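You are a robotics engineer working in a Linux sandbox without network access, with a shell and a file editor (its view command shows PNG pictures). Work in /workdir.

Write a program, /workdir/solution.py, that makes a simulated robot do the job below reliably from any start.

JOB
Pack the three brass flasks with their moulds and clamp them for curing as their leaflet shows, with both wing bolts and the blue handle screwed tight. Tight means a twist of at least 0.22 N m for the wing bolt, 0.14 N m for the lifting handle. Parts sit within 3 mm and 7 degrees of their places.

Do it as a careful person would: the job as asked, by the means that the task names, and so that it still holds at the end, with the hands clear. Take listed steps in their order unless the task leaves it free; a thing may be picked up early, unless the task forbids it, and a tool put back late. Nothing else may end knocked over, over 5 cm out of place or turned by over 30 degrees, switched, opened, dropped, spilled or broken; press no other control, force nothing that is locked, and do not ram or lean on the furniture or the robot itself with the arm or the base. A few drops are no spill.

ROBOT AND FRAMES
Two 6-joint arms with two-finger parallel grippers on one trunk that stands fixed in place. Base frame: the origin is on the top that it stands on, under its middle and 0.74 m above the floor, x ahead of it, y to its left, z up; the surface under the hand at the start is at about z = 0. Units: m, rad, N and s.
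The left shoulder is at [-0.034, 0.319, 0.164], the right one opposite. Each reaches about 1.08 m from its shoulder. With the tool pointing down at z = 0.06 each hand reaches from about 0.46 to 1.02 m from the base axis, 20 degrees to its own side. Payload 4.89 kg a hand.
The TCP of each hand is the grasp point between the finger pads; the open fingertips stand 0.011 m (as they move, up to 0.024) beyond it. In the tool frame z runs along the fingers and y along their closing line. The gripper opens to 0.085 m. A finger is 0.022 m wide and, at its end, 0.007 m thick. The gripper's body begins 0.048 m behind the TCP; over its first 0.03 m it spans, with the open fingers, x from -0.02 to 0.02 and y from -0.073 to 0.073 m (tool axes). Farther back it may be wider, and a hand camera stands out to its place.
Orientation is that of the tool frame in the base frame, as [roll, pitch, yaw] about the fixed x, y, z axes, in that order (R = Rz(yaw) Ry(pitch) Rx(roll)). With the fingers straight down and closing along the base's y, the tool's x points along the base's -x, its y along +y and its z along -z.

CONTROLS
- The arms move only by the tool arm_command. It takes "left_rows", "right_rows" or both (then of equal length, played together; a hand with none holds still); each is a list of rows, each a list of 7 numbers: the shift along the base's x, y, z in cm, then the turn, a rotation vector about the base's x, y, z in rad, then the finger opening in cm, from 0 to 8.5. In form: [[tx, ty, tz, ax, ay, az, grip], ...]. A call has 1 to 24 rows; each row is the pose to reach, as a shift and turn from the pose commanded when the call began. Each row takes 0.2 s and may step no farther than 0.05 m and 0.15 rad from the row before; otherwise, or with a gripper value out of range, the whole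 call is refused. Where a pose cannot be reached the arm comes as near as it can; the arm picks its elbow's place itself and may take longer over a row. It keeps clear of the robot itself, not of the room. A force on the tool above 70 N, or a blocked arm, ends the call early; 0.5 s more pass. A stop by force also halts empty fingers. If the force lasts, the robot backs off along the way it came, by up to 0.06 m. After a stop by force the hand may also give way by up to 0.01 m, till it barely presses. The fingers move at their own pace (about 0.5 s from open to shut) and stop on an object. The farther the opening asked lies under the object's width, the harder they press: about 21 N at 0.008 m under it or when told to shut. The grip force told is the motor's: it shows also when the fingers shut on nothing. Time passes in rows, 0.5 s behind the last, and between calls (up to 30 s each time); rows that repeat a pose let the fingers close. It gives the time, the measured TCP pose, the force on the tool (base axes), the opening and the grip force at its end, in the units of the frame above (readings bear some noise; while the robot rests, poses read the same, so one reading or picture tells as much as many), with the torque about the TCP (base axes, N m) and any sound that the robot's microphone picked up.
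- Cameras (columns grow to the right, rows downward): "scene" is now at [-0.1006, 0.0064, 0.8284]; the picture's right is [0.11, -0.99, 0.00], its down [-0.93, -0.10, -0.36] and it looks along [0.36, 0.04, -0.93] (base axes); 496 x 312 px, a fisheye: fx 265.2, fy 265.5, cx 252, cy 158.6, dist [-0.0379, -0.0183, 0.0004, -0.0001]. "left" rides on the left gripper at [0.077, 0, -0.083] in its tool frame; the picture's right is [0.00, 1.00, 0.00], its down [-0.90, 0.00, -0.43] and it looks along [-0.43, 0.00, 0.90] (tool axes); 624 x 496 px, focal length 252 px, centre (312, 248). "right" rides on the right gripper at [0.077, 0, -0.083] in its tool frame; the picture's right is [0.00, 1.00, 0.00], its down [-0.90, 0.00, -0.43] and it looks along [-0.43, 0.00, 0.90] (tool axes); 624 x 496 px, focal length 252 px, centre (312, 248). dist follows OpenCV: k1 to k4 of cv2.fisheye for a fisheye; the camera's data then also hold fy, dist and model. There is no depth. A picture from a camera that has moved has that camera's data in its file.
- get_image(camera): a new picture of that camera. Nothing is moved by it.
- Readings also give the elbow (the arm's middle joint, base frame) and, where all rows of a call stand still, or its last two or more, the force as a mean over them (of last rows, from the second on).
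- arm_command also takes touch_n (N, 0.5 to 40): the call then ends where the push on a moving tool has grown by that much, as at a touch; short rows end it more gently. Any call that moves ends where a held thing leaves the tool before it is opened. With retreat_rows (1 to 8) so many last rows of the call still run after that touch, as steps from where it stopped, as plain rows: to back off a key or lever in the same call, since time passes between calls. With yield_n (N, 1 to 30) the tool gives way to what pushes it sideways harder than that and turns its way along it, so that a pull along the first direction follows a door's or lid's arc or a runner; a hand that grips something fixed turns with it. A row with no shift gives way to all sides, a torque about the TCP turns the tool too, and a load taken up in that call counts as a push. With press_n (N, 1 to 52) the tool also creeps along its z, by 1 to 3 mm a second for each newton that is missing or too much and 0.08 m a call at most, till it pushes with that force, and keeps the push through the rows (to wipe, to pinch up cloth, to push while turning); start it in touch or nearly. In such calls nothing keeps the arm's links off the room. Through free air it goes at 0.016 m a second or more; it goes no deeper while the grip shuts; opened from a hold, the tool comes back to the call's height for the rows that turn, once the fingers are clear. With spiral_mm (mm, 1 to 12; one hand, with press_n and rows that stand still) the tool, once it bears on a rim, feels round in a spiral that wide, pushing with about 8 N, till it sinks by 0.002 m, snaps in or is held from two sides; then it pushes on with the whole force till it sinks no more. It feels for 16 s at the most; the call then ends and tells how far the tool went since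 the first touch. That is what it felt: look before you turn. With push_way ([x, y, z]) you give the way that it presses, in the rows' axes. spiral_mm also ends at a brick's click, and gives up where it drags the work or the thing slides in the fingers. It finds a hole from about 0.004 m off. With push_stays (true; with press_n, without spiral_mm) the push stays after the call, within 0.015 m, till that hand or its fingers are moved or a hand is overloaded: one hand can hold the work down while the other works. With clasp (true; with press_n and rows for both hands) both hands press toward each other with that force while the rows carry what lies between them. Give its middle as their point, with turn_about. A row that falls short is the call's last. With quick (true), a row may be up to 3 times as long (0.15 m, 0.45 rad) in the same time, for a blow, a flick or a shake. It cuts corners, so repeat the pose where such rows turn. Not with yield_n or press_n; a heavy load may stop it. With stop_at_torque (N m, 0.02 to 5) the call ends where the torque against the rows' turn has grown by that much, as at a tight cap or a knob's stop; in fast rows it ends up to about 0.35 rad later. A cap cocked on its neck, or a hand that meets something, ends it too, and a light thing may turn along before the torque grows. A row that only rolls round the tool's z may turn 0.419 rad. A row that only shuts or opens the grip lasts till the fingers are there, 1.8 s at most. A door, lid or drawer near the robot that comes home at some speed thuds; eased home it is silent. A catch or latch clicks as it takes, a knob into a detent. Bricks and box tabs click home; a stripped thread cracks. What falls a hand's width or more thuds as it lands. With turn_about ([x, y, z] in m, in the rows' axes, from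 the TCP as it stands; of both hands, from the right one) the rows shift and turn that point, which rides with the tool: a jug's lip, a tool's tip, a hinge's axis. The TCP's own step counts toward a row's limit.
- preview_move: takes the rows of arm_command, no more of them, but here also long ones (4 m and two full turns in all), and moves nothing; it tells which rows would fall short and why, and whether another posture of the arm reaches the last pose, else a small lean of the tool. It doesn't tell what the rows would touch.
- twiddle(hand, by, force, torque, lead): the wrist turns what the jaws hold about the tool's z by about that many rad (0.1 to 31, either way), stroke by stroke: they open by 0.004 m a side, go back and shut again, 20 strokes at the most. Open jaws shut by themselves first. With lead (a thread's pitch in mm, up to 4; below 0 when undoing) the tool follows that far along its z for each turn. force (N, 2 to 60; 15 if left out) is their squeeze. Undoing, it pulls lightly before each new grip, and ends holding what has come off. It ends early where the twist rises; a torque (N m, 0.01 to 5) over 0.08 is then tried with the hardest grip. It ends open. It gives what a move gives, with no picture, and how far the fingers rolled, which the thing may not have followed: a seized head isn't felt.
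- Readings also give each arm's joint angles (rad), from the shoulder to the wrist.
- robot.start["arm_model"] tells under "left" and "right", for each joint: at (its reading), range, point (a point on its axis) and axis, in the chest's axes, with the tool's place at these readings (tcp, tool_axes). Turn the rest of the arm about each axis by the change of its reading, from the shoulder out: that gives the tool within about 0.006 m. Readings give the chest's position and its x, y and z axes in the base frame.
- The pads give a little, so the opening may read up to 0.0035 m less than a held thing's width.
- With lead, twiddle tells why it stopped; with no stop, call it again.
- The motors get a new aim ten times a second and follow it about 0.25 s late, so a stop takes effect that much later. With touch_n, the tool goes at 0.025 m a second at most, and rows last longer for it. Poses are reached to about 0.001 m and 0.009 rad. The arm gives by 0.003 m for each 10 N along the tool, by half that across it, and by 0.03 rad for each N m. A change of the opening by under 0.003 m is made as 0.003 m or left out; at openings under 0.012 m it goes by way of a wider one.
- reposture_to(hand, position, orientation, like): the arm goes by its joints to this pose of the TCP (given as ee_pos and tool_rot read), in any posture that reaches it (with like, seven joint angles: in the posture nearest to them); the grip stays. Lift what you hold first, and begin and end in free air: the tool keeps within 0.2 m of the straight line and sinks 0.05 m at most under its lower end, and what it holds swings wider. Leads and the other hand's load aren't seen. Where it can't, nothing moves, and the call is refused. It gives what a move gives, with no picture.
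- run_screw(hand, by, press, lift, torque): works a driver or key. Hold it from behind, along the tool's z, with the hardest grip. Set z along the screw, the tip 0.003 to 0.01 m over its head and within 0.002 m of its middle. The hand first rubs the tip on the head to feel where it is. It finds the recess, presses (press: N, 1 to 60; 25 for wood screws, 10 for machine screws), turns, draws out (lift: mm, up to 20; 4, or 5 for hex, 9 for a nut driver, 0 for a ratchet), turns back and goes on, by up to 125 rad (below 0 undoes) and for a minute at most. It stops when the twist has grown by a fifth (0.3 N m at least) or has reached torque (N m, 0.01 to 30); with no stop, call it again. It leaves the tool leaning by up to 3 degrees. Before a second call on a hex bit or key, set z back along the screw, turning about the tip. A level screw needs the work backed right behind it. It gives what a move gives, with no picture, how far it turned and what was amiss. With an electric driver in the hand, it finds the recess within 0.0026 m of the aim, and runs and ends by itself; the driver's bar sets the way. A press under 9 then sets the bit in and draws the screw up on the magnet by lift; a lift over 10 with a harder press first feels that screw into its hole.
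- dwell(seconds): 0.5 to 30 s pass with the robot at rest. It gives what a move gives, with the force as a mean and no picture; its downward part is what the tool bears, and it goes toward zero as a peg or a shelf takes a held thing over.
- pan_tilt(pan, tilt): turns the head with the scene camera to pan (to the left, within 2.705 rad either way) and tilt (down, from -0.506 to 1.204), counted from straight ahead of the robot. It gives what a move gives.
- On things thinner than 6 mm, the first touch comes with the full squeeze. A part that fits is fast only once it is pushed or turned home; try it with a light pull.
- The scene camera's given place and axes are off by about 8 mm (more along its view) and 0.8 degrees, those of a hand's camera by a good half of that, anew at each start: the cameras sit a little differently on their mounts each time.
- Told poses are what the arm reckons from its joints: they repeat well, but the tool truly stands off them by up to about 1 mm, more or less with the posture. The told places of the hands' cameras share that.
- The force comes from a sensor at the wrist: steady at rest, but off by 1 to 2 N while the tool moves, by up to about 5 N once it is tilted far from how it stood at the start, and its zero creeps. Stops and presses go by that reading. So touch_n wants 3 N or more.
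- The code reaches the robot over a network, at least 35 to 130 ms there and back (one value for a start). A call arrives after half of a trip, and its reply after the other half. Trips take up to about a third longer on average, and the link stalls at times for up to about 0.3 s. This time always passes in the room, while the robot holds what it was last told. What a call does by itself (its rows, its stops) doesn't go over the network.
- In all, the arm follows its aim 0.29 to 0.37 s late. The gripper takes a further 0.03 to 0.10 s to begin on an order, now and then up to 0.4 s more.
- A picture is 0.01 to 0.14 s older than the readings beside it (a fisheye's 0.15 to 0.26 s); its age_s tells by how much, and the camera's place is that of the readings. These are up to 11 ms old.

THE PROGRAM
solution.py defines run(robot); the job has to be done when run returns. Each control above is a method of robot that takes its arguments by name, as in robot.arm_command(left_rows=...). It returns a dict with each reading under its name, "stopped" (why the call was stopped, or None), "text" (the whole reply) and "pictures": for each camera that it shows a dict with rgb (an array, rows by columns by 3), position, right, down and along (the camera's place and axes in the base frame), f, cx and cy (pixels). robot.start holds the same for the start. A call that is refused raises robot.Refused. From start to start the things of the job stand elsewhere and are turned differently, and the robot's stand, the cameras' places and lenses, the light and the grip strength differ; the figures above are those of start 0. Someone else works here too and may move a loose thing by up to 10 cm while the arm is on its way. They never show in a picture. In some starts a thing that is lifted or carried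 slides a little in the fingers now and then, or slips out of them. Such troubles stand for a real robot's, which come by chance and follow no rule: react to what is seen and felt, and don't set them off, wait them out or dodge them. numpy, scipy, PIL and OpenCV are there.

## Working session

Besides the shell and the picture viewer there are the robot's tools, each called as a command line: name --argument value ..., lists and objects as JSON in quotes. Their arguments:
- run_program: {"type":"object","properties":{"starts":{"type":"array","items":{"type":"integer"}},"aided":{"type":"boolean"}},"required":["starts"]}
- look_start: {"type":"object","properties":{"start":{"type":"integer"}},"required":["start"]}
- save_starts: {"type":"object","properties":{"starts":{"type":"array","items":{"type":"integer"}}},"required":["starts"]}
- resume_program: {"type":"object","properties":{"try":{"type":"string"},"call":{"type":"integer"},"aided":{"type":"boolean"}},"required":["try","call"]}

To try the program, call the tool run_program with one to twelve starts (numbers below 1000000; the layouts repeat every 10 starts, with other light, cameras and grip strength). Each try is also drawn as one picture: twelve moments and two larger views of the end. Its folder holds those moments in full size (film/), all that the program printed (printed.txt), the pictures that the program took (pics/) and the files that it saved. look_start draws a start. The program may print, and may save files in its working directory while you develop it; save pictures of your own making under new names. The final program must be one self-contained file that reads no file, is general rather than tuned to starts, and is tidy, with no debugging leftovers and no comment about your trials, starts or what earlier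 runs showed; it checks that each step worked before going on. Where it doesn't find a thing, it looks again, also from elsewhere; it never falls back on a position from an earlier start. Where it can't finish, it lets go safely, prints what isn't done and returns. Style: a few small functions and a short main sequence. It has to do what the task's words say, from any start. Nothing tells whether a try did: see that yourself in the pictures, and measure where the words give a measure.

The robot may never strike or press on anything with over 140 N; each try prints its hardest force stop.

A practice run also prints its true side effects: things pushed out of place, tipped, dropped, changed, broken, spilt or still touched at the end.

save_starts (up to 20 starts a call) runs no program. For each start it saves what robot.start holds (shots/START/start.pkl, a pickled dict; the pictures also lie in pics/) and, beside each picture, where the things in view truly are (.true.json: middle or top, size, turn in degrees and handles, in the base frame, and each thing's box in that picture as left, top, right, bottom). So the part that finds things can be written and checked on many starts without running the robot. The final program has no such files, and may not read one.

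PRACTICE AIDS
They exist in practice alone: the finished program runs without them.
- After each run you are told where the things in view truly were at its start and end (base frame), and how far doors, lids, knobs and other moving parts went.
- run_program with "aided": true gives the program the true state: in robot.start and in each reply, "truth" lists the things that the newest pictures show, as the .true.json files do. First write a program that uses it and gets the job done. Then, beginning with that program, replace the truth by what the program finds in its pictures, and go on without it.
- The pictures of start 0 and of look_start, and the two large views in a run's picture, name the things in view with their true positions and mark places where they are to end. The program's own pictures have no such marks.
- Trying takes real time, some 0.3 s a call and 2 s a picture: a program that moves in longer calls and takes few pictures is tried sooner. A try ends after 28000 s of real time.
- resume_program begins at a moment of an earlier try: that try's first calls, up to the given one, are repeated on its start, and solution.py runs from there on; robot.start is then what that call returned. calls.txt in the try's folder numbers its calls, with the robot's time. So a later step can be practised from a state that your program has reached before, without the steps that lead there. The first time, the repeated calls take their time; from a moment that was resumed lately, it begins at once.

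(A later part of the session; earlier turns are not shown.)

```bash
cd /workdir/dev; cat p6_job.py
```

```text
# ---------------------------------------------------------------- choosing a grip

SPINS = [turn("z", k * 30 * DEG) for k in range(12)]
Plan = collections.namedtuple("Plan", "cost arm grip opening aside spin end_spin")


def grip_on(kind, tilt=0.0):
    """The tool's pose in a part's frame, with the fingers' lowest corner at its `tip` and, if tilted, near its middle."""
    reach, half = fingertip(kind.width), 0.011
    tips = shift(-np.clip(2.5 * half * np.sin(tilt), -0.0075, 0.0075), 0, kind.tip + half * abs(np.sin(tilt)))
    return tips @ pointing_down(0, tilt) @ shift(z=-reach)


@functools.cache
def grips(kind):
    """Ways to take a part, plainest first: cost, the tool's pose in the part's frame, opening, sideways approach."""
    shifts = [(x, z) for x in ((0, 12, -12) if kind in (*FLASK, PLATE) else [0])
              for z in {LOWER: (0, 6), UPPER: (0, 6), BOLT: [-6]}.get(kind, [0])]
    asides = [0] if kind in IN_RACK else (0, 35, -35)
    tilts = range(0 if kind is BOLT else -48, 49, 8)
    ways = [(abs(tilt) / 12 + abs(x) / 4 + abs(z) / 2 + (9 - play) / 1.5 + abs(aside) / 10,
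             shift(x * MM, 0, z * MM) @ grip_on(kind, tilt * DEG), kind.width + play * MM, aside * MM)
            for tilt, (x, z), play, aside in itertools.product(tilts, shifts, (9, 5), asides)]
    return sorted(ways, key=lambda way: way[0])


def approach(pose, aside=0.0, height=RISE):
    """The tool's poses on its way up from a grip: straight at first, then also along the fingers' closing line."""
    return [pose] + [shift(z=0.02 + share * (height - 0.02)) @ pose @ shift(y=share * aside) for share in (0, 0.3, 0.6, 1)]


def headroom(bench, goal):
    """How far over its goal a part is carried: clear of the stack, on which only the screws may stand higher."""
    top = max(part.points[:, 2].max() for part in bench.packed if part.kind not in IN_RACK)
    return max(RISE, top + 0.022 - goal[2, 3]) if norm((goal[:3, 3] - bench.packed[0].place)[:2]) < 0.07 else RISE


def best_plan(bench, thing, goal, extra=()):
    """The way to take a thing to its goal that leaves the most room, with turns of their frames; or None."""
    kind, lift, height, best, least = thing.kind, headroom(bench, thing.pose), headroom(bench, goal), None, np.inf
    for arm, handicap in ((bench.left, 0.0), (bench.right, 12.0)):
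        space, after = (Space(scene, arm, REST[bench.other(arm).side], extra) for scene in (bench, bench.without(thing)))
        for (cost, grip, opening, aside), spin in itertools.product(grips(kind), SPINS[::1 if kind.is_round else 6]):
            if cost + handicap >= least:
                break
            path, hand = approach(thing.pose @ spin @ grip, aside, lift), hand_spheres(opening)
            cost += handicap + 0.3 * norm(offset(arm.aim, path[0])[3:]) + space.pinch_at(path, hand)
            if cost >= least or not (space.has_exit(path[-1], hand) and after.has_exit(path[-1], holding(Thing(kind, inv(grip))))):
                continue
            same_way = SPINS[0 if (thing.pose @ spin)[:3, 0] @ goal[:3, 0] > 0 else 6]
            for end_spin in SPINS if kind.is_round else SPINS[::6] if kind is BOLT else [same_way]:
                end = approach(goal @ end_spin @ grip, height=height)
                total = cost + 0.3 * norm(offset(path[0], end[0])[3:])
                if total < least and (total := total + space.pinch_at(end, hand_spheres(kind.width + PLAY))) < least:
                    best, least = Plan(total, arm, grip, opening, aside, spin, end_spin), total
    return best


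def hardship(bench, thing):
    """The cost of taking a thing once the flasks stand at their full height."""
    base = bench.packed[0]
    plan = best_plan(bench, thing, base.pose @ shift(z=0.15), [planes_of(prism(OCTAGON, 0, 143)) @ inv(base.pose)])
    return plan.cost if plan else np.inf


def free_spots(bench, kind, near):
    """Poses on the table, nearest first, with room for a part and for the fingers."""
    base = bench.packed[0]
    spots = [shift(*base.place[:2] + [x, y]) @ turn("z", heading(base.pose))
             for x in np.arange(-0.16, 0.17, 0.02) for y in np.arange(-0.24, 0.21, 0.02)]
    return sorted((spot for spot in spots if bench.gap(apply(spot, kind.points)) > 0.028),
                  key=lambda spot: norm(spot[:2, 3] - near[:2]))


def best_slide(bench, thing, goal):
    """An arm and a path that slide a part, with the shut fingers in its hollow, to where it can be gripped; or None."""
    clear, costs = bench.without(thing), {}
    for length, (x, y) in itertools.product((0.04, 0.06, 0.08), circle(1, count=12)):
        way = np.array([x, y, 0]) * length
        if min(clear.gap(thing.points + share * way) for share in (0.3, 0.6, 1, 1.2)) > 0.008:
            if plan := best_plan(clear, Thing(thing.kind, shift(*way) @ thing.pose), goal):
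                costs[tuple(way + 0.012 * unit(way))] = plan.cost + 100 * length
    spaces = {arm: Space(clear, arm, REST[bench.other(arm).side]) for arm in bench.arms}
    for way, arm, tilt, spin in itertools.product(sorted(costs, key=costs.get), spaces, (0, 15, -15, 30, -30), SPINS):
        start = shift(z=0.005) @ thing.pose @ spin @ grip_on(thing.kind, tilt * DEG)
        path = [*approach(start)[::-1], *approach(shift(*way) @ start)]
        if spaces[arm].pinch_at(path, hand_spheres(0)) < 5 and spaces[arm].has_exit(path[0], hand_spheres(0)):
            return arm, path


# ---------------------------------------------------------------- taking and placing

# The least slide in the fingers that the camera tells for sure.
LEAST_SLIP = 0.0019
# How far over its seat a part that goes into a hole is taken to stand on the rim, and how far it may stay over it.
ON_RIM, SEATED = {HANDLE: 0.001, SPRING: 0.003, BOLT: 0.003}, {SPRING: 0.003, BOLT: 0.003}


def refit(views, parts, scene, least):
    """Corrects the poses of parts that move as one from near views, which have to bear them out."""
    whole, others = Thing(as_one(parts), np.eye(4)), [thing for thing in scene if thing not in parts]
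    fit(views, [whole], LEANING if parts[0].kind is BOLT else UPRIGHT, others)
    if support(views, whole, others) < (0.75 if whole.kind.is_coil else least):
        raise Failed(f"the {whole.kind.name} is not where it should be")
    for part in parts:
        part.pose = whole.pose @ part.pose


def topping(bench):
    """The plate and what lies on it; till that is packed, all that is packed."""
    first = max(k for k, part in enumerate(bench.packed) if part.kind in (BASE, PLATE))
    return [part for part in bench.packed[first:] if part.kind is not BOLT]


def refit_stack(views, bench, *covers):
    refit(views, topping(bench), [*bench.packed, *covers], 0.3)


def straddle(arm, kind, pose):
    """Comes down to a pose with the open fingers on both sides of a part."""
    for stage in (shift(z=0.02) @ pose, pose):
        if arm.line(stage, touch_n=8) and arm.pose[2, 3] - pose[2, 3] > 0.002:
            raise Failed(f"the fingers met something beside the {kind.name}")


def ungrasp(arm, aside=0.0):
    arm.open()
    arm.follow(approach(arm.aim, aside)[1:])


def clear_of_feet(thing):
    """The shift that draws a part out from under the overhang at the foot of either arm."""
    ways = (thing.points[:, None, :2] - FEET[:, :2]).reshape(-1, 2)
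    way = ways[norm(ways, axis=1).argmin()]
    return shift(*unit(way) * max(OVERHANG - norm(way), 0))


def take(bench, thing, plan):
    """Looks at a thing from just above, grips it and lifts it."""
    arm, thing.pose = plan.arm, thing.pose @ plan.spin
    rest(bench, bench.other(arm))
    arm.opening = plan.opening
    travel(bench, arm, approach(thing.pose @ plan.grip, plan.aside)[-1])
    refit([arm.look()], [thing], bench.things, 0.5)
    straddle(arm, thing.kind, thing.pose @ plan.grip)
    arm.close(thing.kind)
    bench.things.remove(thing)
    away = clear_of_feet(thing)
    arm.load, arm.source = Thing(thing.kind, inv(plan.grip)), (away @ thing.pose, plan.aside)
    arm.follow(approach(away @ arm.aim, plan.aside, headroom(bench, thing.pose)))


def draw_out(bench, arm, path):
    """Sets the shut fingers into a part, as deep as they go, and slides it along."""
    rest(bench, bench.other(arm))
    arm.opening = 0.0
    travel(bench, arm, path[0])
    arm.line(path[4], touch_n=5)
    arm.line(shift(*(path[5] - path[4])[:3, 3]) @ arm.aim, touch_n=15)
    arm.follow(approach(arm.aim))
    arm.opening = WIDE


def take_one(bench, kind, goal):
    """Lifts a part of a kind, first one that lies on the stack or that the stack would hem in; gives the plan."""
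    things = bench.loose(kind)
    if len(things) > 1 and kind in FLASK:
        things.sort(key=lambda thing: -hardship(bench, thing))
    for thing in sorted(things, key=lambda thing: norm((thing.place - goal[:3, 3])[:2]) > 0.03):
        if plan := best_plan(bench, thing, goal):
            take(bench, thing, plan)
            return plan
    for thing in things:
        if kind in FLASK and (slide := best_slide(bench, thing, goal)):
            draw_out(bench, *slide)
            raise Failed(f"the {kind.name} had to be slid out of a cramped place")
    raise NoWay(f"there is no room to take the {kind.name}")


def slipped(tool, load, shifts, drops, swings):
    """Poses that a load may have got into by sliding along the pads (mm), down them (mm) and swinging (degrees)."""
    pinch = tool @ shift(z=fingertip(load.kind.width) - 0.008)
    return [shift(z=-z * MM) @ pinch @ shift(x * MM) @ turn("y", swing * DEG) @ inv(pinch) @ tool @ load.pose
            for x, z, swing in itertools.product(shifts, drops, swings)]


def slid_down(view, kind, pose):
    """The pose to which a load has clearly slid down between the fingers; else the pose given."""
    slid, _ = best_fit([view], kind, [shift(z=-z * MM) @ pose for z in (0, 3, 6, 9)], SLID, [])
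    drop = pose[2, 3] - slid.place[2]
    return shift(z=-drop) @ pose if drop > LEAST_SLIP else pose


def sight_spring(view, load):
    spring, score = best_fit([view], SPRING, [slid_down(view, SPRING, view.tool @ load.pose)], AS_GRIPPED, [])
    if score < 0.3:
        raise Failed("the spring has shifted in the fingers")
    load.pose = inv(view.tool) @ spring.pose


def sight_load(view, load):
    """Measures how a load lies in the fingers: as it was gripped, unless it has clearly slipped."""
    gripped = view.tool @ load.pose
    held, score = best_fit([view], load.kind, [gripped], AS_GRIPPED, [])
    slips = slipped(view.tool, load, (-5, 0, 5), (0, 4, 9), (-16, -8, -3, 0, 3, 8, 16))
    slid, better = best_fit([view], load.kind, slips, SLIPPED, [])
    change = offset(gripped, slid.pose)
    has_slipped = better > score + 0.1 and (abs(change[2]) > LEAST_SLIP or norm(change[3:]) > 2 * DEG)
    if max(score, better) < (0.57 if has_slipped else 0.45):
        raise Failed(f"the {load.kind.name} has shifted in the fingers")
    load.pose = inv(view.tool) @ (slid if has_slipped else held).pose


def collar_near(bench, place):
    """Where the plate's collar nearest to a place is, seen from above."""
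    collars = apply(topping(bench)[0].pose, np.outer(POSTS, [MM, 0, 0]))[:, :2]
    return collars[norm(collars - place[:2], axis=1).argmin()]


def sight_bolt(bench, arm, own):
    """Measures how a bolt hangs. The other camera sees its swing from the side; the plate ties the two views together."""
    bolt = own.tool @ arm.load.pose
    angles = [(heading(arm.aim) / DEG + way * yaw, tilt) for yaw in (90, 120, 60, 140, 40) for way in (1, -1) for tilt in (40, 25)]
    (aside,) = views_from(bench, bench.other(arm), vantages(bolt[:3, 3], 0.3, angles), 1)
    rest(bench, bench.other(arm))
    refit_stack([own], bench, Thing(BOLT, bolt))
    plate, _ = best_fit([aside], as_one(topping(bench)), [np.eye(4)], UPRIGHT, [])
    aside.told = inv(plate.pose) @ aside.told
    shaft, score = best_fit([aside], BOLT_SHAFT, slipped(own.tool, arm.load, [0], [0], range(-21, 22, 3)), SWUNG, [])
    if score < 0.45:
        raise Failed("the wing bolt has shifted in the fingers")
    fit([own, aside], [shaft], SWUNG, reaches=(3, 3, 2, 2))
    arm.load.pose = inv(own.tool) @ slid_down(own, BOLT_HEAD, shaft.pose)


def hover(bench, arm, goal):
    """Brings the load over its goal and gives a view. The plate would hide the stack, so it is held to one side."""
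    over, asides = shift(z=headroom(bench, goal)) @ goal, (0.05, -0.05) if arm.load.kind is PLATE else (0,)
    return views_from(bench, arm, [over @ shift(y=aside) @ inv(arm.load.pose) for aside in asides], 1)[0]


def bear_down(arm, pose):
    """Lowers the load till it bears, feeling for the hole if it has one; gives by how much it stays over the pose."""
    bears = arm.line(shift(z=-0.006) @ pose, touch_n=8)
    if arm.pose[2, 3] - pose[2, 3] > ON_RIM.get(arm.load.kind, np.inf):
        arm.feel_for_hole()
    return arm.pose[2, 3] - pose[2, 3] if bears else np.inf


def has_taken_hold(arm, weight):
    """Tells by a light pull whether a screw that seems to stand too high is in its thread all the same."""
    pull = np.array([0, 0, 0.005, 0, 0, 0])
    arm.play([pull] * 3)
    is_fast = arm.read("force")[2] < weight - 1.5
    arm.play([-pull])
    return is_fast


def set_down(bench, arm, goal):
    """Lowers the load to its goal, and tells whether it bears there. A bolt draws the plate into line on its way."""
    kind, pose = arm.load.kind, goal @ inv(arm.load.pose)
    entry = shift(*collar_near(bench, goal[:3, 3]) - goal[:2, 3]) @ pose if kind is BOLT else pose
    arm.line(shift(z=headroom(bench, goal) - 0.008) @ entry)
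    weight = arm.read("force")[2]
    if kind is BOLT:
        if arm.line(shift(z=0.014) @ entry, touch_n=6):
            return False
        arm.line(shift(z=0.01) @ pose)
    height = bear_down(arm, pose)
    return height < SEATED.get(kind, 0.0018) or kind in IN_RACK and height < 0.012 and has_taken_hold(arm, weight)


def release(bench, arm, goal):
    """Lets go of the load at its goal; gives the thing."""
    bench.things.append(Thing(arm.load.kind, goal))
    ungrasp(arm)
    return bench.things[-1]


def drift(pose, base):
    """The shift and turn that would bring a pose squarely over the base's."""
    return np.r_[(base - pose)[:2, 3], 0, 0, 0, (heading(base) - heading(pose) + np.pi / 2) % np.pi - np.pi / 2]


def seat_for(carrier, z, x, base):
    """A part's pose on its carrier; flask parts use the play between them to keep the stack over the base."""
    pose = carrier.pose @ shift(x * MM, 0, z * MM)
    play = np.array([0.7 * MM] * 3 + [1.0 * DEG] * 3) * (carrier.kind not in (BASE, PLATE))
    return moved(pose, np.clip(0.6 * drift(pose, base.pose), -play, play))


def sits(thing, seat):
    miss = norm(thing.points.mean(0) - Thing(thing.kind, seat).points.mean(0))
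    skew = 0.0 if thing.kind.is_round or thing.kind is BOLT else np.sin(heading(thing.pose) - heading(seat))
    return miss < (0.006 if thing.kind is BOLT else 0.003) and max(norm(thing.pose[:2, 2]), abs(skew)) < np.sin(4 * DEG)


def insert(bench, kind, seat):
    """Takes a part and lowers it into its seat, a little aside if it catches; gives it as it is seen to lie."""
    plan = take_one(bench, kind, seat())
    arm, spin = plan.arm, plan.end_spin
    for aside in [(0, 0), (0, 0), *circle(0.0012, count=4)]:
        view = hover(bench, arm, seat() @ spin)
        if kind is BOLT:
            sight_bolt(bench, arm, view)
        else:
            (sight_spring if kind is SPRING else sight_load)(view, arm.load)
        refit_stack([view], bench, Thing(kind, view.tool @ arm.load.pose))
        above = arm.aim
        if set_down(bench, arm, seat() @ spin @ shift(*aside)):
            thing, views = release(bench, arm, seat() @ spin), [arm.look()]
            refit_stack(views, bench, thing)
            refit(views, [thing], bench.things, 0.4)
            return thing
        arm.line(shift(z=above[2, 3] - arm.aim[2, 3]) @ arm.aim)
    raise Failed(f"the {kind.name} does not go into its place")


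def install(bench, kind, carrier, z, x=0):
    """Sees to it that a part of a kind sits on its carrier, z mm up and x mm along."""
    seat = functools.partial(seat_for, carrier, z, x, bench.packed[0])
    for part in bench.packed:
        if part.kind is kind and norm(part.place - seat()[:3, 3]) < 0.02:
            return part
    bench.expected = Thing(kind, seat())
    thing = next((thing for thing in bench.loose(kind) if sits(thing, seat())), None) or insert(bench, kind, seat)
    if not sits(thing, seat()):
        raise Failed(f"the {kind.name} lies askew")
    bench.packed.append(thing)
    return thing


def make_room(bench, plate):
    """Moves the plate away in good time if the stack would come to stand in the way of taking it."""
    if plate.place[2] < 0.005 and hardship(bench, plate) > 5:
        for spot in free_spots(bench, PLATE, plate.place):
            if hardship(bench, Thing(PLATE, spot)) < 4 and (plan := best_plan(bench, plate, spot)):
                arm, spot = plan.arm, spot @ plan.end_spin
                take(bench, plate, plan)
                sight_load(hover(bench, arm, spot), arm.load)
                set_down(bench, arm, spot)
                plate = release(bench, arm, spot)
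                return refit([arm.look()], [plate], bench.things, 0.5)


# ---------------------------------------------------------------- screwing

# The half turns that a screw runs freely, and how fast the twist may rise after them (N m a rad).
FREE_RUN, STIFFNESS = {HANDLE: 7, BOLT: 10}, 0.58
# The push (N) on the handle that keeps the loose stack from turning along, in the free run and after it.
LIGHT_PUSH, FIRM_PUSH = 10, 28
# The torques aimed at (N m): what is asked for, the thread's friction and a margin.
SNUG, TIGHT = 0.14, {HANDLE: 0.22, BOLT: 0.32}
# How far the hand follows the sideways drag of a screw that it turns off centre (m a N).
CENTRING = 0.00012


def half_turn_start(space, thing):
    """The tool's first pose of the half turn over a screw that has the most room; or None."""
    options, hand = [(np.inf, None)], hand_spheres(thing.kind.width + PLAY)
    for spin in SPINS:
        start = shift(*thing.place) @ spin @ grip_on(thing.kind)
        poses = [start @ turn("z", angle) for angle in np.linspace(-0.2, np.pi + 0.2, 9)]
        pinch = space.pinch_at([shift(z=RISE) @ start, *poses], hand)
        if pinch < np.inf:
            options.append((pinch + abs(inverse(space.side, start)[5] + np.pi / 2), start))
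    return min(options, key=lambda option: option[0])[1]


def find_screw(view, thing):
    """Corrects the pose of a screw's head, however it is turned, from a view from just above."""
    head = BOLT_HEAD if thing.kind is BOLT else thing.kind
    upright = shift(*apply(thing.pose, thing.kind.tip * UP)[:2], thing.place[2])
    seen, score = best_fit([view], head, [upright @ turn("z", yaw) for yaw in np.arange(0, np.pi, 15 * DEG)], UPRIGHT, [])
    if score < 0.35:
        raise Failed(f"the {thing.kind.name} is not where it should be")
    thing.pose = seen.pose


def reach_screw(bench, thing):
    """Straddles a screw with the arm that has room to turn it; gives the arm and the turn that is left."""
    for arm in bench.arms:
        start = half_turn_start(Space(bench, arm, REST[bench.other(arm).side]), thing)
        if start is not None:
            rest(bench, bench.other(arm))
            arm.opening = thing.kind.width + PLAY
            travel(bench, arm, shift(z=RISE) @ start)
            find_screw(arm.look(), thing)
            lead = 0.0 if thing.kind.is_round else (heading(start) - heading(thing.pose)) % np.pi
            arm.roll(lead)
            straddle(arm, thing.kind, shift(*thing.place[:2] - start[:2, 3]) @ start @ turn("z", lead))
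            return arm, np.pi - lead
    raise NoWay(f"there is no room to turn the {thing.kind.name}")


def stroke(arm, kind, angle, torque, runs_free):
    """Grips, turns in portions too small to overdo the torque, and lets go; tells whether the torque was reached."""
    idle, lack = arm.read("ft_torque")[2], 0.0
    arm.close(kind)
    if kind is HANDLE:
        arm.push(LIGHT_PUSH if runs_free else FIRM_PUSH)
    while angle > 0 and lack >= 0:
        portion = angle if runs_free else min(angle, (lack + 0.03) / STIFFNESS)
        arm.roll(portion, -PITCH * portion / (2 * np.pi))
        angle, lack = angle - portion, torque + idle - arm.read("ft_torque")[2]
    drag = arm.read("force")
    arm.open()
    arm.line(shift(*CENTRING * (drag - arm.read("force"))[:2]) @ arm.aim)
    return lack < 0 and not runs_free


def tighten(bench, thing, torque):
    """Screws a thing down by half turns till it takes the torque."""
    if bench.torques[thing] >= torque:
        return
    arm, angle = reach_screw(bench, thing)
    for _ in range(18):
        bench.strokes[thing] += 1
        tight = stroke(arm, thing.kind, angle, torque, bench.strokes[thing] <= FREE_RUN[thing.kind])
        thing.pose = arm.aim @ inv(grip_on(thing.kind))
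        if tight:
            bench.torques[thing] = torque
            return ungrasp(arm)
        arm.roll(-np.pi)
        angle = np.pi
    raise Failed(f"the {thing.kind.name} does not come tight")


def square_up(bench, plate, handle):
    """Screwing the handle in twists the plate; this brings it back over the base, by the handle."""
    base = bench.packed[0]
    for _ in range(4):
        views = views_of_stack(bench, 3)
        refit(views, [base], bench.things, 0.3)
        refit_stack(views, bench)
        way = drift(plate.pose, base.pose)
        if norm(way[:3]) < 0.0015 and abs(way[5]) < 1.2 * DEG:
            return
        arm, _ = reach_screw(bench, handle)
        arm.close(HANDLE)
        arm.play([way / 2, way])
        ungrasp(arm)
        move = moved(plate.pose, way) @ inv(plate.pose)
        for part in topping(bench):
            part.pose = move @ part.pose


# ---------------------------------------------------------------- the job

def put_back(bench, arm):
    """Returns the load to where it was taken from, or else to the nearest free spot."""
    space, load = Space(bench, arm), arm.load
    spots = [(spot @ spin, 0.0) for spot in free_spots(bench, load.kind, arm.source[0][:3, 3]) for spin in SPINS[::3]]
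    for pose, aside in [arm.source, *spots]:
        path = approach(pose @ inv(load.pose), aside)
        if space.pinch_at(path, hand_spheres(arm.opening)) < np.inf and space.has_exit(path[-1], arm.hand):
            travel(bench, arm, path[-1])
            if aside:
                arm.follow(path[:0:-1])
            bear_down(arm, path[0])
            bench.things.append(Thing(load.kind, pose))
            return ungrasp(arm, aside)
    raise NoWay(f"there is no room to put the {load.kind.name} down")


def rise_clear(bench, arm):
    """Rises straight up till the hand, with its load, has a way on."""
    for _ in range(6):
        if not Space(bench, arm).has_exit(arm.aim, arm.hand):
            arm.line(shift(z=0.025) @ arm.aim)


def let_go(bench):
    """Puts back what is held, opens the fingers and frees the hands."""
    for arm in bench.arms:
        if arm.load:
            rise_clear(bench, arm)
            put_back(bench, arm)
        arm.open()
        rise_clear(bench, arm)


def recover(bench):
    """Lets go and finds the things anew."""
    let_go(bench)
    views = views_from(bench, bench.left, OVERVIEW)
    find_stack(bench, views)
    views += views_of_stack(bench, 3)
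    refit_stack(views[-3:], bench)
    for spring in [part for part in bench.packed if part.kind is SPRING]:
        seen, score = best_fit(views[-3:], SPRING, [spring.pose], UPRIGHT, [part for part in bench.packed if part is not spring])
        if score < 0.4 or norm(seen.place - spring.place) > 0.005:
            bench.packed.remove(spring)
    search(bench, views)


def pack_and_clamp(bench):
    """The leaflet's steps, passing over those that are done; heights are in mm over the part below."""
    for plate in bench.loose(PLATE):
        make_room(bench, plate)
    top = base = bench.packed[0]
    for mould in MOULDS:
        lower = install(bench, LOWER, top, 11 if top is base else 9.05)
        install(bench, mould, lower, 7)
        upper = install(bench, UPPER, lower, 19)
        top = install(bench, LID, upper, 15)
    plate = install(bench, PLATE, top, 9.05)
    for x in POSTS:
        install(bench, SPRING, plate, 15, x)
    handle = install(bench, HANDLE, plate, 11.8)
    tighten(bench, handle, TIGHT[HANDLE])
    if missing(bench.packed).count(BOLT) == 2:
        square_up(bench, plate, handle)
    first, second = [install(bench, BOLT, base, 58, x) for x in POSTS]
    for bolt, torque in ((first, SNUG), (second, TIGHT[BOLT]), (first, TIGHT[BOLT])):
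        tighten(bench, bolt, torque)
    for arm in bench.arms:
        rest(bench, arm)


def persist(bench):
    """Does the job; after a mishap it looks round and takes it up again, as long as it gets on."""
    mishaps = collections.Counter()
    while max(mishaps.values(), default=0) < 8:
        try:
            if mishaps:
                recover(bench)
            return pack_and_clamp(bench)
        except Failed as mishap:
            print(f"Looking again: {mishap}.")
            mishaps[len(bench.packed)] += 1
    raise Failed("too many mishaps in one step")


def undone(bench):
    """What is still to be done, in words."""
    to_place = [kind.name for kind in missing(bench.packed) if kind is not BASE]
    to_tighten = [part.kind.name for part in bench.packed if bench.torques[part] < TIGHT.get(part.kind, 0)]
    return f"Not in place: {', '.join(to_place) or 'nothing'}. In place but not tight: {', '.join(to_tighten) or 'nothing'}."


def run(robot):
    bench = Bench(robot)
    try:
        survey(bench)
        persist(bench)
        print("Done.")
    except (Failed, robot.Refused) as reason:
        with contextlib.suppress(Failed, robot.Refused):
            let_go(bench)
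        print(f"Stopped: {reason}. {undone(bench)}")
```

```bash
cd /workdir/dev; cat hooks.py x2.py rl.py ed.py build.sh resume.sh; cat t49.py; cat t11.py; cat par.sh
```

```text
# ================================================================ development hooks
import pickle as _pk, traceback as _tb, base64 as _b64
np.set_printoptions(precision=1, suppress=True, linewidth=250)
_LOG, _LOOKS, _S = open("log.txt", "w", buffering=1), [], dict(calls=0, clock=0.0, truth=[], bench=None, step=0, skip=0, packed=[])
def _log(*a): print("%4d %6.1f" % (_S["calls"], _S["clock"]), *a, file=_LOG)
def _name(a): return a.kind.name if isinstance(a, Thing) else a.name if isinstance(a, Kind) else a.side if isinstance(a, Arm) else "%.3g" % a if isinstance(a, (int, float)) else ""
def _d(a, b): d = offset(a, b); return np.r_[d[:3] * 1000, d[3:] / DEG]
def _truth(thing):
    key = {"lower half": "lower", "upper half": "upper", "pressure plate": "plate", "wing bolt": "bolt"}.get(thing.kind.name, thing.kind.name.split()[-1])
    c = apply(thing.pose, np.array([0, 0, .013 if key == "mould" else thing.kind.points[:, 2].max() / 2]))
    T = [t for t in _S["truth"] if key in t["name"] and (key == "base" or "base" not in t["name"])]
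    if not T: return ""
    t = min(T, key=lambda t: norm(np.array(t["centre"]) - c))
    if norm(np.array(t["centre"]) - c) > .03: return ""
    return "err %s yaw %.1f tilt %s" % ((c - t["centre"]) * 1000, (heading(thing.pose) / DEG - t["yaw"] + 45) % 90 - 45, t.get("tilt"))
class _Robot:
    def __init__(s, r): s.r, s.start, s.Refused = r, r.start, r.Refused
    def __getattr__(s, n):
        def call(**k):
            r = getattr(s.r, n)(**k); _S["calls"] += 1; _S["clock"] = r.get("clock", _S["clock"])
            if n == "get_image" and r.get("truth"): _S["truth"] = r["truth"]["things"] if isinstance(r["truth"], dict) else r["truth"]
            if n == "arm_command":
                side = "left" if "left_rows" in k else "right"
                odd = [l[:260] for l in r["text"].splitlines() if not l.startswith(("clock", "left_", "right_", "chest", "head", "left joints", "right joints", "stopped", "truth"))]
                if odd or r["stopped"] and "as much as was asked" not in r["stopped"]: _log("   !", side, (r["stopped"] or "")[:200] * ("as much as was asked" not in (r["stopped"] or "")), odd, r[side + "_force"])
            return r
        return call
def _wrap(name, after=None, before=None):
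    f = globals()[name]
    def g(*a, **k):
        b = before(*a) if before else None
        try: r = f(*a, **k)
        except Failed as e:
            if after: _log(name, *map(_name, a), "FAILED", e)
            raise
        if after: _log(name, *[n for n in map(_name, a) if n], after(r, b, *a))
        return r
    globals()[name] = g
_look = Arm.look
def _lk(arm):
    v = _look(arm); b = _S["bench"]
    _LOOKS.append(dict(call=_S["calls"], side=arm.side, mount=arm.mount.copy(), opening=float(arm.read("grip_width")), tool=v.tool, aim=arm.aim, things=[(t.kind.name, t.pose) for t in b.things], packed=[b.things.index(t) for t in b.packed], load=arm.load and (arm.load.kind.name, arm.load.pose), truth=_S["truth"]))
    _pk.dump(_LOOKS, open("looks.pkl", "wb")); return v
Arm.look = _lk
_wrap("calibrate", lambda r, _, b, a, *v: a.mount * 1000)
_wrap("recognise", lambda r, _, b, v: "%d views, missing %s" % (len(v), [k.name for k in missing(b.things)]))
_wrap("take", lambda r, _, b, t, p: "%s cost %.1f tilt %.0f aside %.0f w %.4f g %.1f" % (p.arm.side, p.cost, np.arcsin(-p.grip[0, 2]) / DEG, p.aside * 1000, p.arm.read("grip_width"), p.arm.read("grasp_force")))
def _mid(t, p): return p @ shift(*t.kind.points.mean(0))
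_wrap("refit", lambda r, p, v, t, sc, *l: "%s+%d s %.2f moved %s %s" % (t[0].kind.name, len(t) - 1, support(v, Thing(as_one(t), np.eye(4)), [x for x in sc if x not in t]), _d(_mid(t[0], p), _mid(t[0], t[0].pose))[[0, 1, 5]], _truth(t[0])), lambda v, t, *a: t[0].pose)
_bf = best_fit
def best_fit(*a):
    r = _bf(*a); _S["fits"] = _S.get("fits", [])[-1:] + [r]; return r
_wrap("sight_load", lambda r, p, v, l: "s %.2f/%.2f slid %s (free %s) %s" % (*[f[1] for f in _S["fits"]], _d(np.eye(4), inv(p) @ l.pose)[:5], _d(np.eye(4), inv(v.tool @ p) @ _S["fits"][1][0].pose)[[0, 2, 4]], _truth(Thing(l.kind, v.tool @ l.pose))), lambda v, l: l.pose)
_wrap("sight_spring", lambda r, p, v, l: "s %.2f/%.2f slid %s %s" % (*[f[1] for f in _S["fits"]], _d(np.eye(4), inv(p) @ l.pose)[:5], _truth(Thing(l.kind, v.tool @ l.pose))), lambda v, l: l.pose)
_wrap("has_taken_hold", lambda r, _, a, w: "%s" % r)
_wrap("set_down", lambda r, _, b, a, g: "%s miss %s F %s" % (r, _d(g, a.pose @ a.load.pose), a.read("force")))
_wrap("find_screw", lambda r, p, v, t: "s %.2f moved %s %s" % (_S["fits"][-1][1], _d(p, t.pose)[[0, 1, 5]], _truth(t)), lambda v, t: t.pose)
_wrap("insert", lambda r, _, b, k, seat: "on seat %s on base %s" % (_d(seat(), r.pose)[[0, 1, 5]], _d(b.packed[0].pose, r.pose)[[0, 1, 5]]), lambda b, k, seat: _save(b, k.name))
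_roll = Arm.roll
def _rl(a, angle, *r, **k):
    _roll(a, angle, *r, **k)
    if angle > 0 and a.gripping: _S.setdefault("T", []).append("%.0f" % (a.read("ft_torque")[2] * 100)); _S["end"] = "at %s F %s w %.1f g %.0f" % (a.pose[:3, 3] * 1000, a.read("force"), a.read("grip_width") * 1000, a.read("grasp_force"))
Arm.roll = _rl
_wrap("stroke", lambda r, i, a, *_: "idle %.0f/%.0f %s %s" % (i * 100, a.read("ft_torque")[2] * 100, " ".join(_S.pop("T")), _S["end"]), lambda a, *_: a.read("ft_torque")[2])
def _yaws(b, arm):
    arm.look(); B = [t for t in _S["truth"] if "base" in t["name"]] or [dict(centre=b.packed[0].place, yaw=heading(b.packed[0].pose) / DEG)]; B = B[0]; p = np.array(B["centre"])
    return "base %.0f,%.0f " % tuple(p[:2] * 1000) + " ".join("%d:%.0f,%.0f/%.0f" % (round(t["centre"][2] * 1000), *((t["centre"] - p)[:2] * 1000), (t["yaw"] - B["yaw"] + 90) % 180 - 90) for t in sorted(_S["truth"], key=lambda t: t["centre"][2]) if norm(t["centre"][:2] - p[:2]) < .02 and "mould" not in t["name"] and "base" not in t["name"] and "handle" not in t["name"])
_wrap("tighten", lambda r, n, b, *a: _yaws(b, b.left) if _S["truth"] and n < _S["calls"] else "", lambda b, t, q: (b.torques[t] < q and _save(b, "tighten"), _S["calls"])[1])
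_wrap("square_up", lambda r, _, b, *a: _yaws(b, b.left) if _S["truth"] else "", lambda b, *a: _save(b, "square up"))
_wrap("put_back", lambda r, _, b, *a: "")
_wrap("recover", lambda r, _, b: [(t.kind.name[:5], (t.place * 1000).round().tolist(), round(np.arccos(min(t.pose[2, 2], 1)) / DEG)) for t in b.things if t not in b.packed and (t.pose[2, 2] < .999 or t.place[2] > .005)], lambda b: _save(b, "recover"))
def _save(b, what):
    _pk.dump(dict(things=[(t.kind.name, t.pose) for t in b.things], packed=[b.things.index(t) for t in b.packed], room=b.room, arms=[(x.mount, x.bias, x.aim, x.opening) for x in b.arms], work=[(b.strokes[t], b.torques[t]) for t in b.packed], expected=b.expected and (b.expected.kind.name, b.expected.pose)), open("state%04d.pkl" % _S["calls"], "wb"))
    _log("==", what)
_init = Bench.__init__
def _bi(b, robot): _init(b, robot); _S["bench"] = b
Bench.__init__ = _bi
def _resume(blob, calls):
    st = _pk.loads(_b64.b64decode(blob)); K = {k.name: k for k in [*KIT, BOLT, RACK]}
    def sv(b):
        b.things = [Thing(K[n], p) for n, p in st["things"]]; b.packed = [b.things[i] for i in st["packed"]]; b.room = st["room"]
        for x, (m, bias, aim, op) in zip(b.arms, st["arms"]): x.mount, x.aim, x.opening = m, aim, op; x.bias = bias if np.shape(bias) == (3,) else np.zeros(3)
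        for t, (n, q) in zip(b.packed, st.get("work", [])): b.strokes[t], b.torques[t] = n, q
        if st.get("expected"): b.expected = Thing(K[st["expected"][0]], st["expected"][1])
        _S.update(calls=calls)
    globals()["survey"] = sv
_run = run
def run(robot):
    try: _run(_Robot(robot))
    except Exception: _log(_tb.format_exc()); raise
    finally: _log("end")
_play = Arm.play
def _pl(a, steps, **k):
    goal = moved(a.aim, steps[-1])
    try: return _play(a, steps, **k)
    except Failed as e:
        _log("   play failed:", e, "miss", _d(goal, a.pose), "F", a.read("force"), "at", a.pose[:3, 3] * 1000, "q", a.joints.round(2).tolist(), _S.pop("T", "")); raise
Arm.play = _pl
_wrap("sight_bolt", lambda r, p, b, a, v: "s %.2f change %s other %s %s" % (min(f[1] for f in _S["fits"]), _d(a.pose @ p, a.pose @ a.load.pose), b.other(a).side, _truth(Thing(BOLT, a.pose @ a.load.pose))), lambda b, a, v: a.load.pose)
_wrap("draw_out", lambda r, _, b, a, p: "%s from %s to %s" % (a.side, p[4][:3, 3] * 1000, p[5][:3, 3] * 1000))
_KEY = {"lower half": "lower", "upper half": "upper", "pressure plate": "plate", "wing bolt": "bolt"}
def _drop(b, thing, rng, wild):
    goal = b.packed[0].pose @ shift(z=.06)
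    plan = best_plan(b, thing, goal)
    if not plan: raise NoWay("no plan")
    take(b, thing, plan); arm = plan.arm
    for _ in range(200):
        way = np.r_[(goal[:2, 3] - arm.aim[:2, 3]) * rng.uniform(0, .45) + rng.normal(0, .015, 2), rng.uniform(.0, .05), rng.normal(0, wild, 2), rng.normal(0, .3)]
        if Space(b, arm).pinch_at([moved(arm.aim, way * s) for s in (.25, .5, .75, 1)], arm.hand) < np.inf and Space(b, arm).has_exit(moved(arm.aim, way), hand_spheres(WIDE)): break
    else: way = np.zeros(6)
    arm.line(moved(arm.aim, way)); at = (arm.aim @ arm.load.pose)
    arm.opening = min(arm.opening + .02, WIDE); arm.open(); arm.line(shift(z=.03) @ arm.aim); arm.opening = WIDE
    return at
def persist(b):
    rng = np.random.default_rng(int(abs(b.left.mount[0]) * 1e7)); cases = []
    m = rng.permutation(3)
    for kind in (MOULDS[m[0]], LID, LOWER, SPRING, MOULDS[m[1]], UPPER, HANDLE, BOLT, PLATE, LID, BOLT):
        try:
            things = b.loose(kind); thing = things[rng.integers(len(things))]
            at = _drop(b, thing, rng, .15 if kind in (BOLT, SPRING, HANDLE) else .5)
            key = _KEY.get(kind.name, kind.name.split()[-1]); first = len(_LOOKS)
            views_from(b, b.left, vantages(np.r_[at[:2, 3], .01], .3), 1)
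            def new():
                T = [t for l in _LOOKS[first:] for t in l["truth"] if key in t["name"] and "base" not in t["name"] and "rack" not in t["name"]]
                T = [t for t in T if all(norm(np.array(t["centre"][:2]) - o.place[:2]) > .008 for o in b.things if o.kind.name.split()[-1] == kind.name.split()[-1])]
                return min(T, key=lambda t: norm(t["centre"][:2] - at[:2, 3])) if T else None
            t = new()
            if t and t["tilt"] < 4 and kind not in IN_RACK:
                _log("DROP", kind.name, "upright", t); b.things.append(Thing(kind, shift(*t["centre"][:2]) @ turn("z", t["yaw"] * DEG))); continue
            far = len(_LOOKS); views_from(b, b.left, OVERVIEW); t = new()
            p = np.array(t["centre"]) if t else np.r_[at[:2, 3], .01]
            near = len(_LOOKS); views_from(b, b.left, vantages(p + rng.normal(0, .004, 3), .2, ASLANT), 4); t = new()
            _log("DROP", kind.name, t, "from", at[:3, 3] * 1000)
            cases.append(dict(kind=kind.name, truth=t, far=[l["call"] for l in _LOOKS[far:near]], near=[l["call"] for l in _LOOKS[near:]], at=at)); _pk.dump(cases, open("cases.pkl", "wb"))
            if t:
                ghost = copy.copy(LOWER if kind not in (SPRING, HANDLE) else SPRING); ghost.name = "ghost " + kind.name
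                b.things.append(Thing(ghost, shift(*t["centre"][:2], max(0, t["foot_top_z"][1] - .03)) @ turn("z", t["yaw"] * DEG)))
        except Failed as e:
            _log("skip", kind.name, e); let_go(b)
from t11 import *
import glob
from PIL import Image
def looks(run):
    L=pickle.load(open(f'../runs/{run}/looks.pkl','rb')); F=sorted(f for f in glob.glob(f'../runs/{run}/pics/*.png') if not os.path.basename(f).startswith('000') and 'scene' not in f)
    F.sort(key=lambda f:int(os.path.basename(f).split('_')[0])); assert len(F)==len(L),(len(F),len(L))
    for l,f in zip(L,F): l['file']=f
    return {l['call']:l for l in L}
def picture(l):
    p=json.load(open(l['file'][:-3]+'json')); p['rgb']=np.array(Image.open(l['file']).convert('RGB')); return p
def view_of(l):
    v=View(picture(l),l['mount'].copy(),l['opening']); return v
def scene_of(l): return [Thing(KINDS[n],p) for n,p in l['things']]
def held_of(l): return Thing(KINDS[l['load'][0]],l['tool']@l['load'][1])
def d6(a,b): d=offset(a,b); return np.r_[d[:3]*1000,d[3:]/DEG].round(1)
def crop(im,v,p,k,w=150,h=150):
    u=(v.pixels(np.array(p))*k).astype(int); x=np.clip(u[0]-w*k//2,0,im.shape[1]-w*k); y=np.clip(u[1]-h*k//2,0,im.shape[0]-h*k); return im[y:y+h*k,x:x+w*k]
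def save(ims,name='../tmp/v.png',cols=3):
    ims=list(ims); ims+=[ims[0]*0]*(-len(ims)%cols); Image.fromarray(np.vstack([np.hstack(ims[i:i+cols]) for i in range(0,len(ims),cols)])).save(name)
def sub(f,a,b,n=1):
    s=open(f).read(); assert s.count(a)>=1,(f,a); open(f,'w').write(s.replace(a,b) if n==0 else s.replace(a,b,n))
def between(f,a,b,new):
    s=open(f).read(); i=s.index(a); j=s.index(b,i) if b else len(s); open(f,'w').write(s[:i]+new+s[j:])
P1,P2,P3,P4,P5,P6='p1_geometry.py p2_shapes.py p3_vision.py p4_motion.py p5_survey.py p6_job.py'.split()
cd /workdir/dev; cat p1_geometry.py p2_shapes.py p3_vision.py p4_motion.py p5_survey.py p6_job.py $* > ../solution.py; python3 -m py_compile ../solution.py && wc -l ../solution.py; rm -rf ../__pycache__
# resume.sh RUN STATE_NO CALL [extra.py]
cd /workdir/dev; python3 -c "
import base64;print('_resume(%r,$3)'%base64.b64encode(open('../runs/$1/state%04d.pkl'%$2,'rb').read()))" > _res.py; bash build.sh hooks.py _res.py $4
from t42 import *
import sys
def pairs(pat):
  for run in sorted(glob.glob('../runs/'+pat)):
    run=os.path.basename(run)
    try: L=looks(run)
    except Exception as e: continue
    ks=sorted(L)
    for i,c in enumerate(ks[:-1]):
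        l=L[c]; n=L[ks[i+1]]
        if l['load'] and l['load'][0]=='wing bolt' and n['side']!=l['side']: yield run,c,l,n
class A: pass
def bench_of(l):
    b=A(); b.things=scene_of(l); b.packed=[b.things[k] for k in l['packed']]; return b
if __name__=='__main__':
  PL=np.array([5e-4,.004,.004,.1,.005,.005])
  for run,c,l,n in pairs('02[68]*'):
    own,aside=view_of(l),view_of(n); b=bench_of(l); load=Thing(BOLT,l['load'][1]); a=own.tool@load.pose
    cover=Thing(BOLT,a)
    try: refit_stack([own],b,cover)
    except Failed as e: print(run,c,e); continue
    stack=Thing(as_one(topping(b)),np.eye(4)); others=[t for t in b.packed if t not in topping(b)]+[cover]
    fit([aside],[stack],UPRIGHT,others); ss=support([aside],stack,others)
    mid=topping(b)[0].place; corr=(apply(stack.pose,mid)-mid)*1000
    aside.told=inv(stack.pose)@aside.told
    poses=slipped(own.tool,load,[0],(0,4,9),range(-21,22,3))
    t,s=best_fit([aside],BOLT,poses,SLIPPED,[]); h1=t.pose; 
    fit([own,aside],[t],SLIPPED*[1,2,1,1,1,1],reaches=(3,3,2,2))
    R=own.tool[:3,:3]; f=lambda h: np.r_[R.T@d6(a,h)[:3],R.T@d6(a,h)[3:]]
    print(run[4:],c,'stack %.2f'%ss,corr[:2],'aside %.2f'%s,f(h1)[:5],'joint %.2f %.2f'%(support([own],t),support([aside],t)),f(t.pose)[:5],truth(n,t,'bolt'),'tilt %.1f'%(np.arccos(t.pose[2,2])/DEG))
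from t10 import *
import lib
KINDS={k.name:k for k in [*KIT,BOLT,RACK]}
def load(s,R):
    b=R.bench=Bench(R); T,b.room=pickle.load(open(f'../tmp/world{s}.pkl','rb')); b.things=[Thing(KINDS[n],p) for n,p in T]; b.packed=b.loose(BASE); return b
class V: pass
def look(arm): v=V(); v.tool=arm.aim; return v
def sb(bench,arm,own):
    bolt = arm.aim @ arm.load.pose
    angles = [(heading(arm.aim) / DEG + way * yaw, tilt) for yaw in (90, 120, 60, 140, 40) for way in (1, -1) for tilt in (40, 25)]
    v=views_from(bench, bench.other(arm), vantages(bolt[:3, 3], 0.3, angles), 1)[0]; rest(bench,bench.other(arm))
    out.append('side%+.0f'%(((heading(v.tool)-heading(arm.aim))/DEG+180)%360-180))
def stub():
    sd=lib.set_down; lib.set_down=lambda *a:sd(*a) or True
    Arm.look=look; lib.visible_edges=lambda *a:[]; Arm.feel_for_hole=lambda a:None; lib.sight_load=lib.sight_spring=lambda v,l:None; lib.find_screw=lambda v,t:None; lib.sight_bolt=sb; lib.fit=lambda *a,**k:None; lib.support=lambda *a,**k:1
    def sv(b): room=b.room; b.room=Bench(b.left.robot).room; travel(b,b.left,OVERVIEW[0]); b.right.sweep(b.right.joints,READY); rest(b,b.right); b.room=room; rest(b,b.left); out.append('rv%d'%len(views_from(b,b.right,vantages(b.packed[0].place),9)))
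    lib.survey=sv; su=lib.views_of_stack; lib.views_of_stack=lambda b,n:(lambda v:out.append("sv"+",".join("%.0f"%(heading(x.tool)/DEG%360) for x in v)) or v)(su(b,n)); lib.recover=lambda b:None
    n=[0]; do=lib.draw_out
    def draw_out(b,arm,path):
        t=min(b.things,key=lambda t:norm(t.place[:2]-path[4][:2,3])); w=(path[5]-path[4])[:3,3]; do(b,arm,path); t.pose=shift(*w*(1-.012/norm(w)))@t.pose; out.append('DRAW%s%s yaw%.0f tilt%.0f'%(arm.side[0],w.round(3),heading(path[0])/DEG,np.arccos(-path[0][2,2])/DEG))
    lib.draw_out=draw_out
    def st(arm,kind,angle,torque,free):
        arm.roll(angle,0); n[0]+=1; return n[0]%2==0
    lib.stroke=st
    tk=lib.take
    def take(b,t,p):
        sp=Space(b,p.arm,REST[b.other(p.arm).side]); tl=np.arcsin(-p.grip[0,2]); d=(p.grip-grip_on(t.kind,tl))[:3,3]*1000; pin=sp.pinch_at(approach(t.pose@p.spin@p.grip,p.aside),hand_spheres(p.opening))
        out.append(t.kind.name[:3]+('R' if p.arm.side=='right' else '')+('%+.0f'%(tl/DEG) if abs(tl)>.01 else '')+('x%.0f'%d[0] if abs(d[0])>1 else '')+('s' if p.aside else '')+('^' if d[2]>1 else '')+('n' if p.opening<t.kind.width+.008 else '')+('(%.0f)'%pin if pin>2.5 else ''))
        return tk(b,t,p)
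    lib.take=take; tg=lib.reach_screw
    def gs(b,t): a,x=tg(b,t); out.append('turn:'+a.side[0]); return a,x
    lib.reach_screw=gs
out=[]
if __name__=='__main__':
  stub()
  for s in map(int,sys.argv[1:]):
    R=Fake(s); b=load(s,R); out.clear(); t0=time.time()
    try: lib.survey(b); persist(b); res='ok'
    except Failed as e: res='FAIL '+str(e)
    print(s,res,'t %.0f cpu %.0f'%(R.t,time.time()-t0),' '.join(out),flush=True)
export OMP_NUM_THREADS=1 OPENBLAS_NUM_THREADS=1; cd /workdir/dev; (timeout 560 python3 $1 ${2:-0 1 2 3 4} > ../tmp/o1.txt 2>&1 & timeout 560 python3 $1 ${3:-5 6 7 8 9} > ../tmp/o2.txt 2>&1; wait); cat ../tmp/o1.txt ../tmp/o2.txt
```

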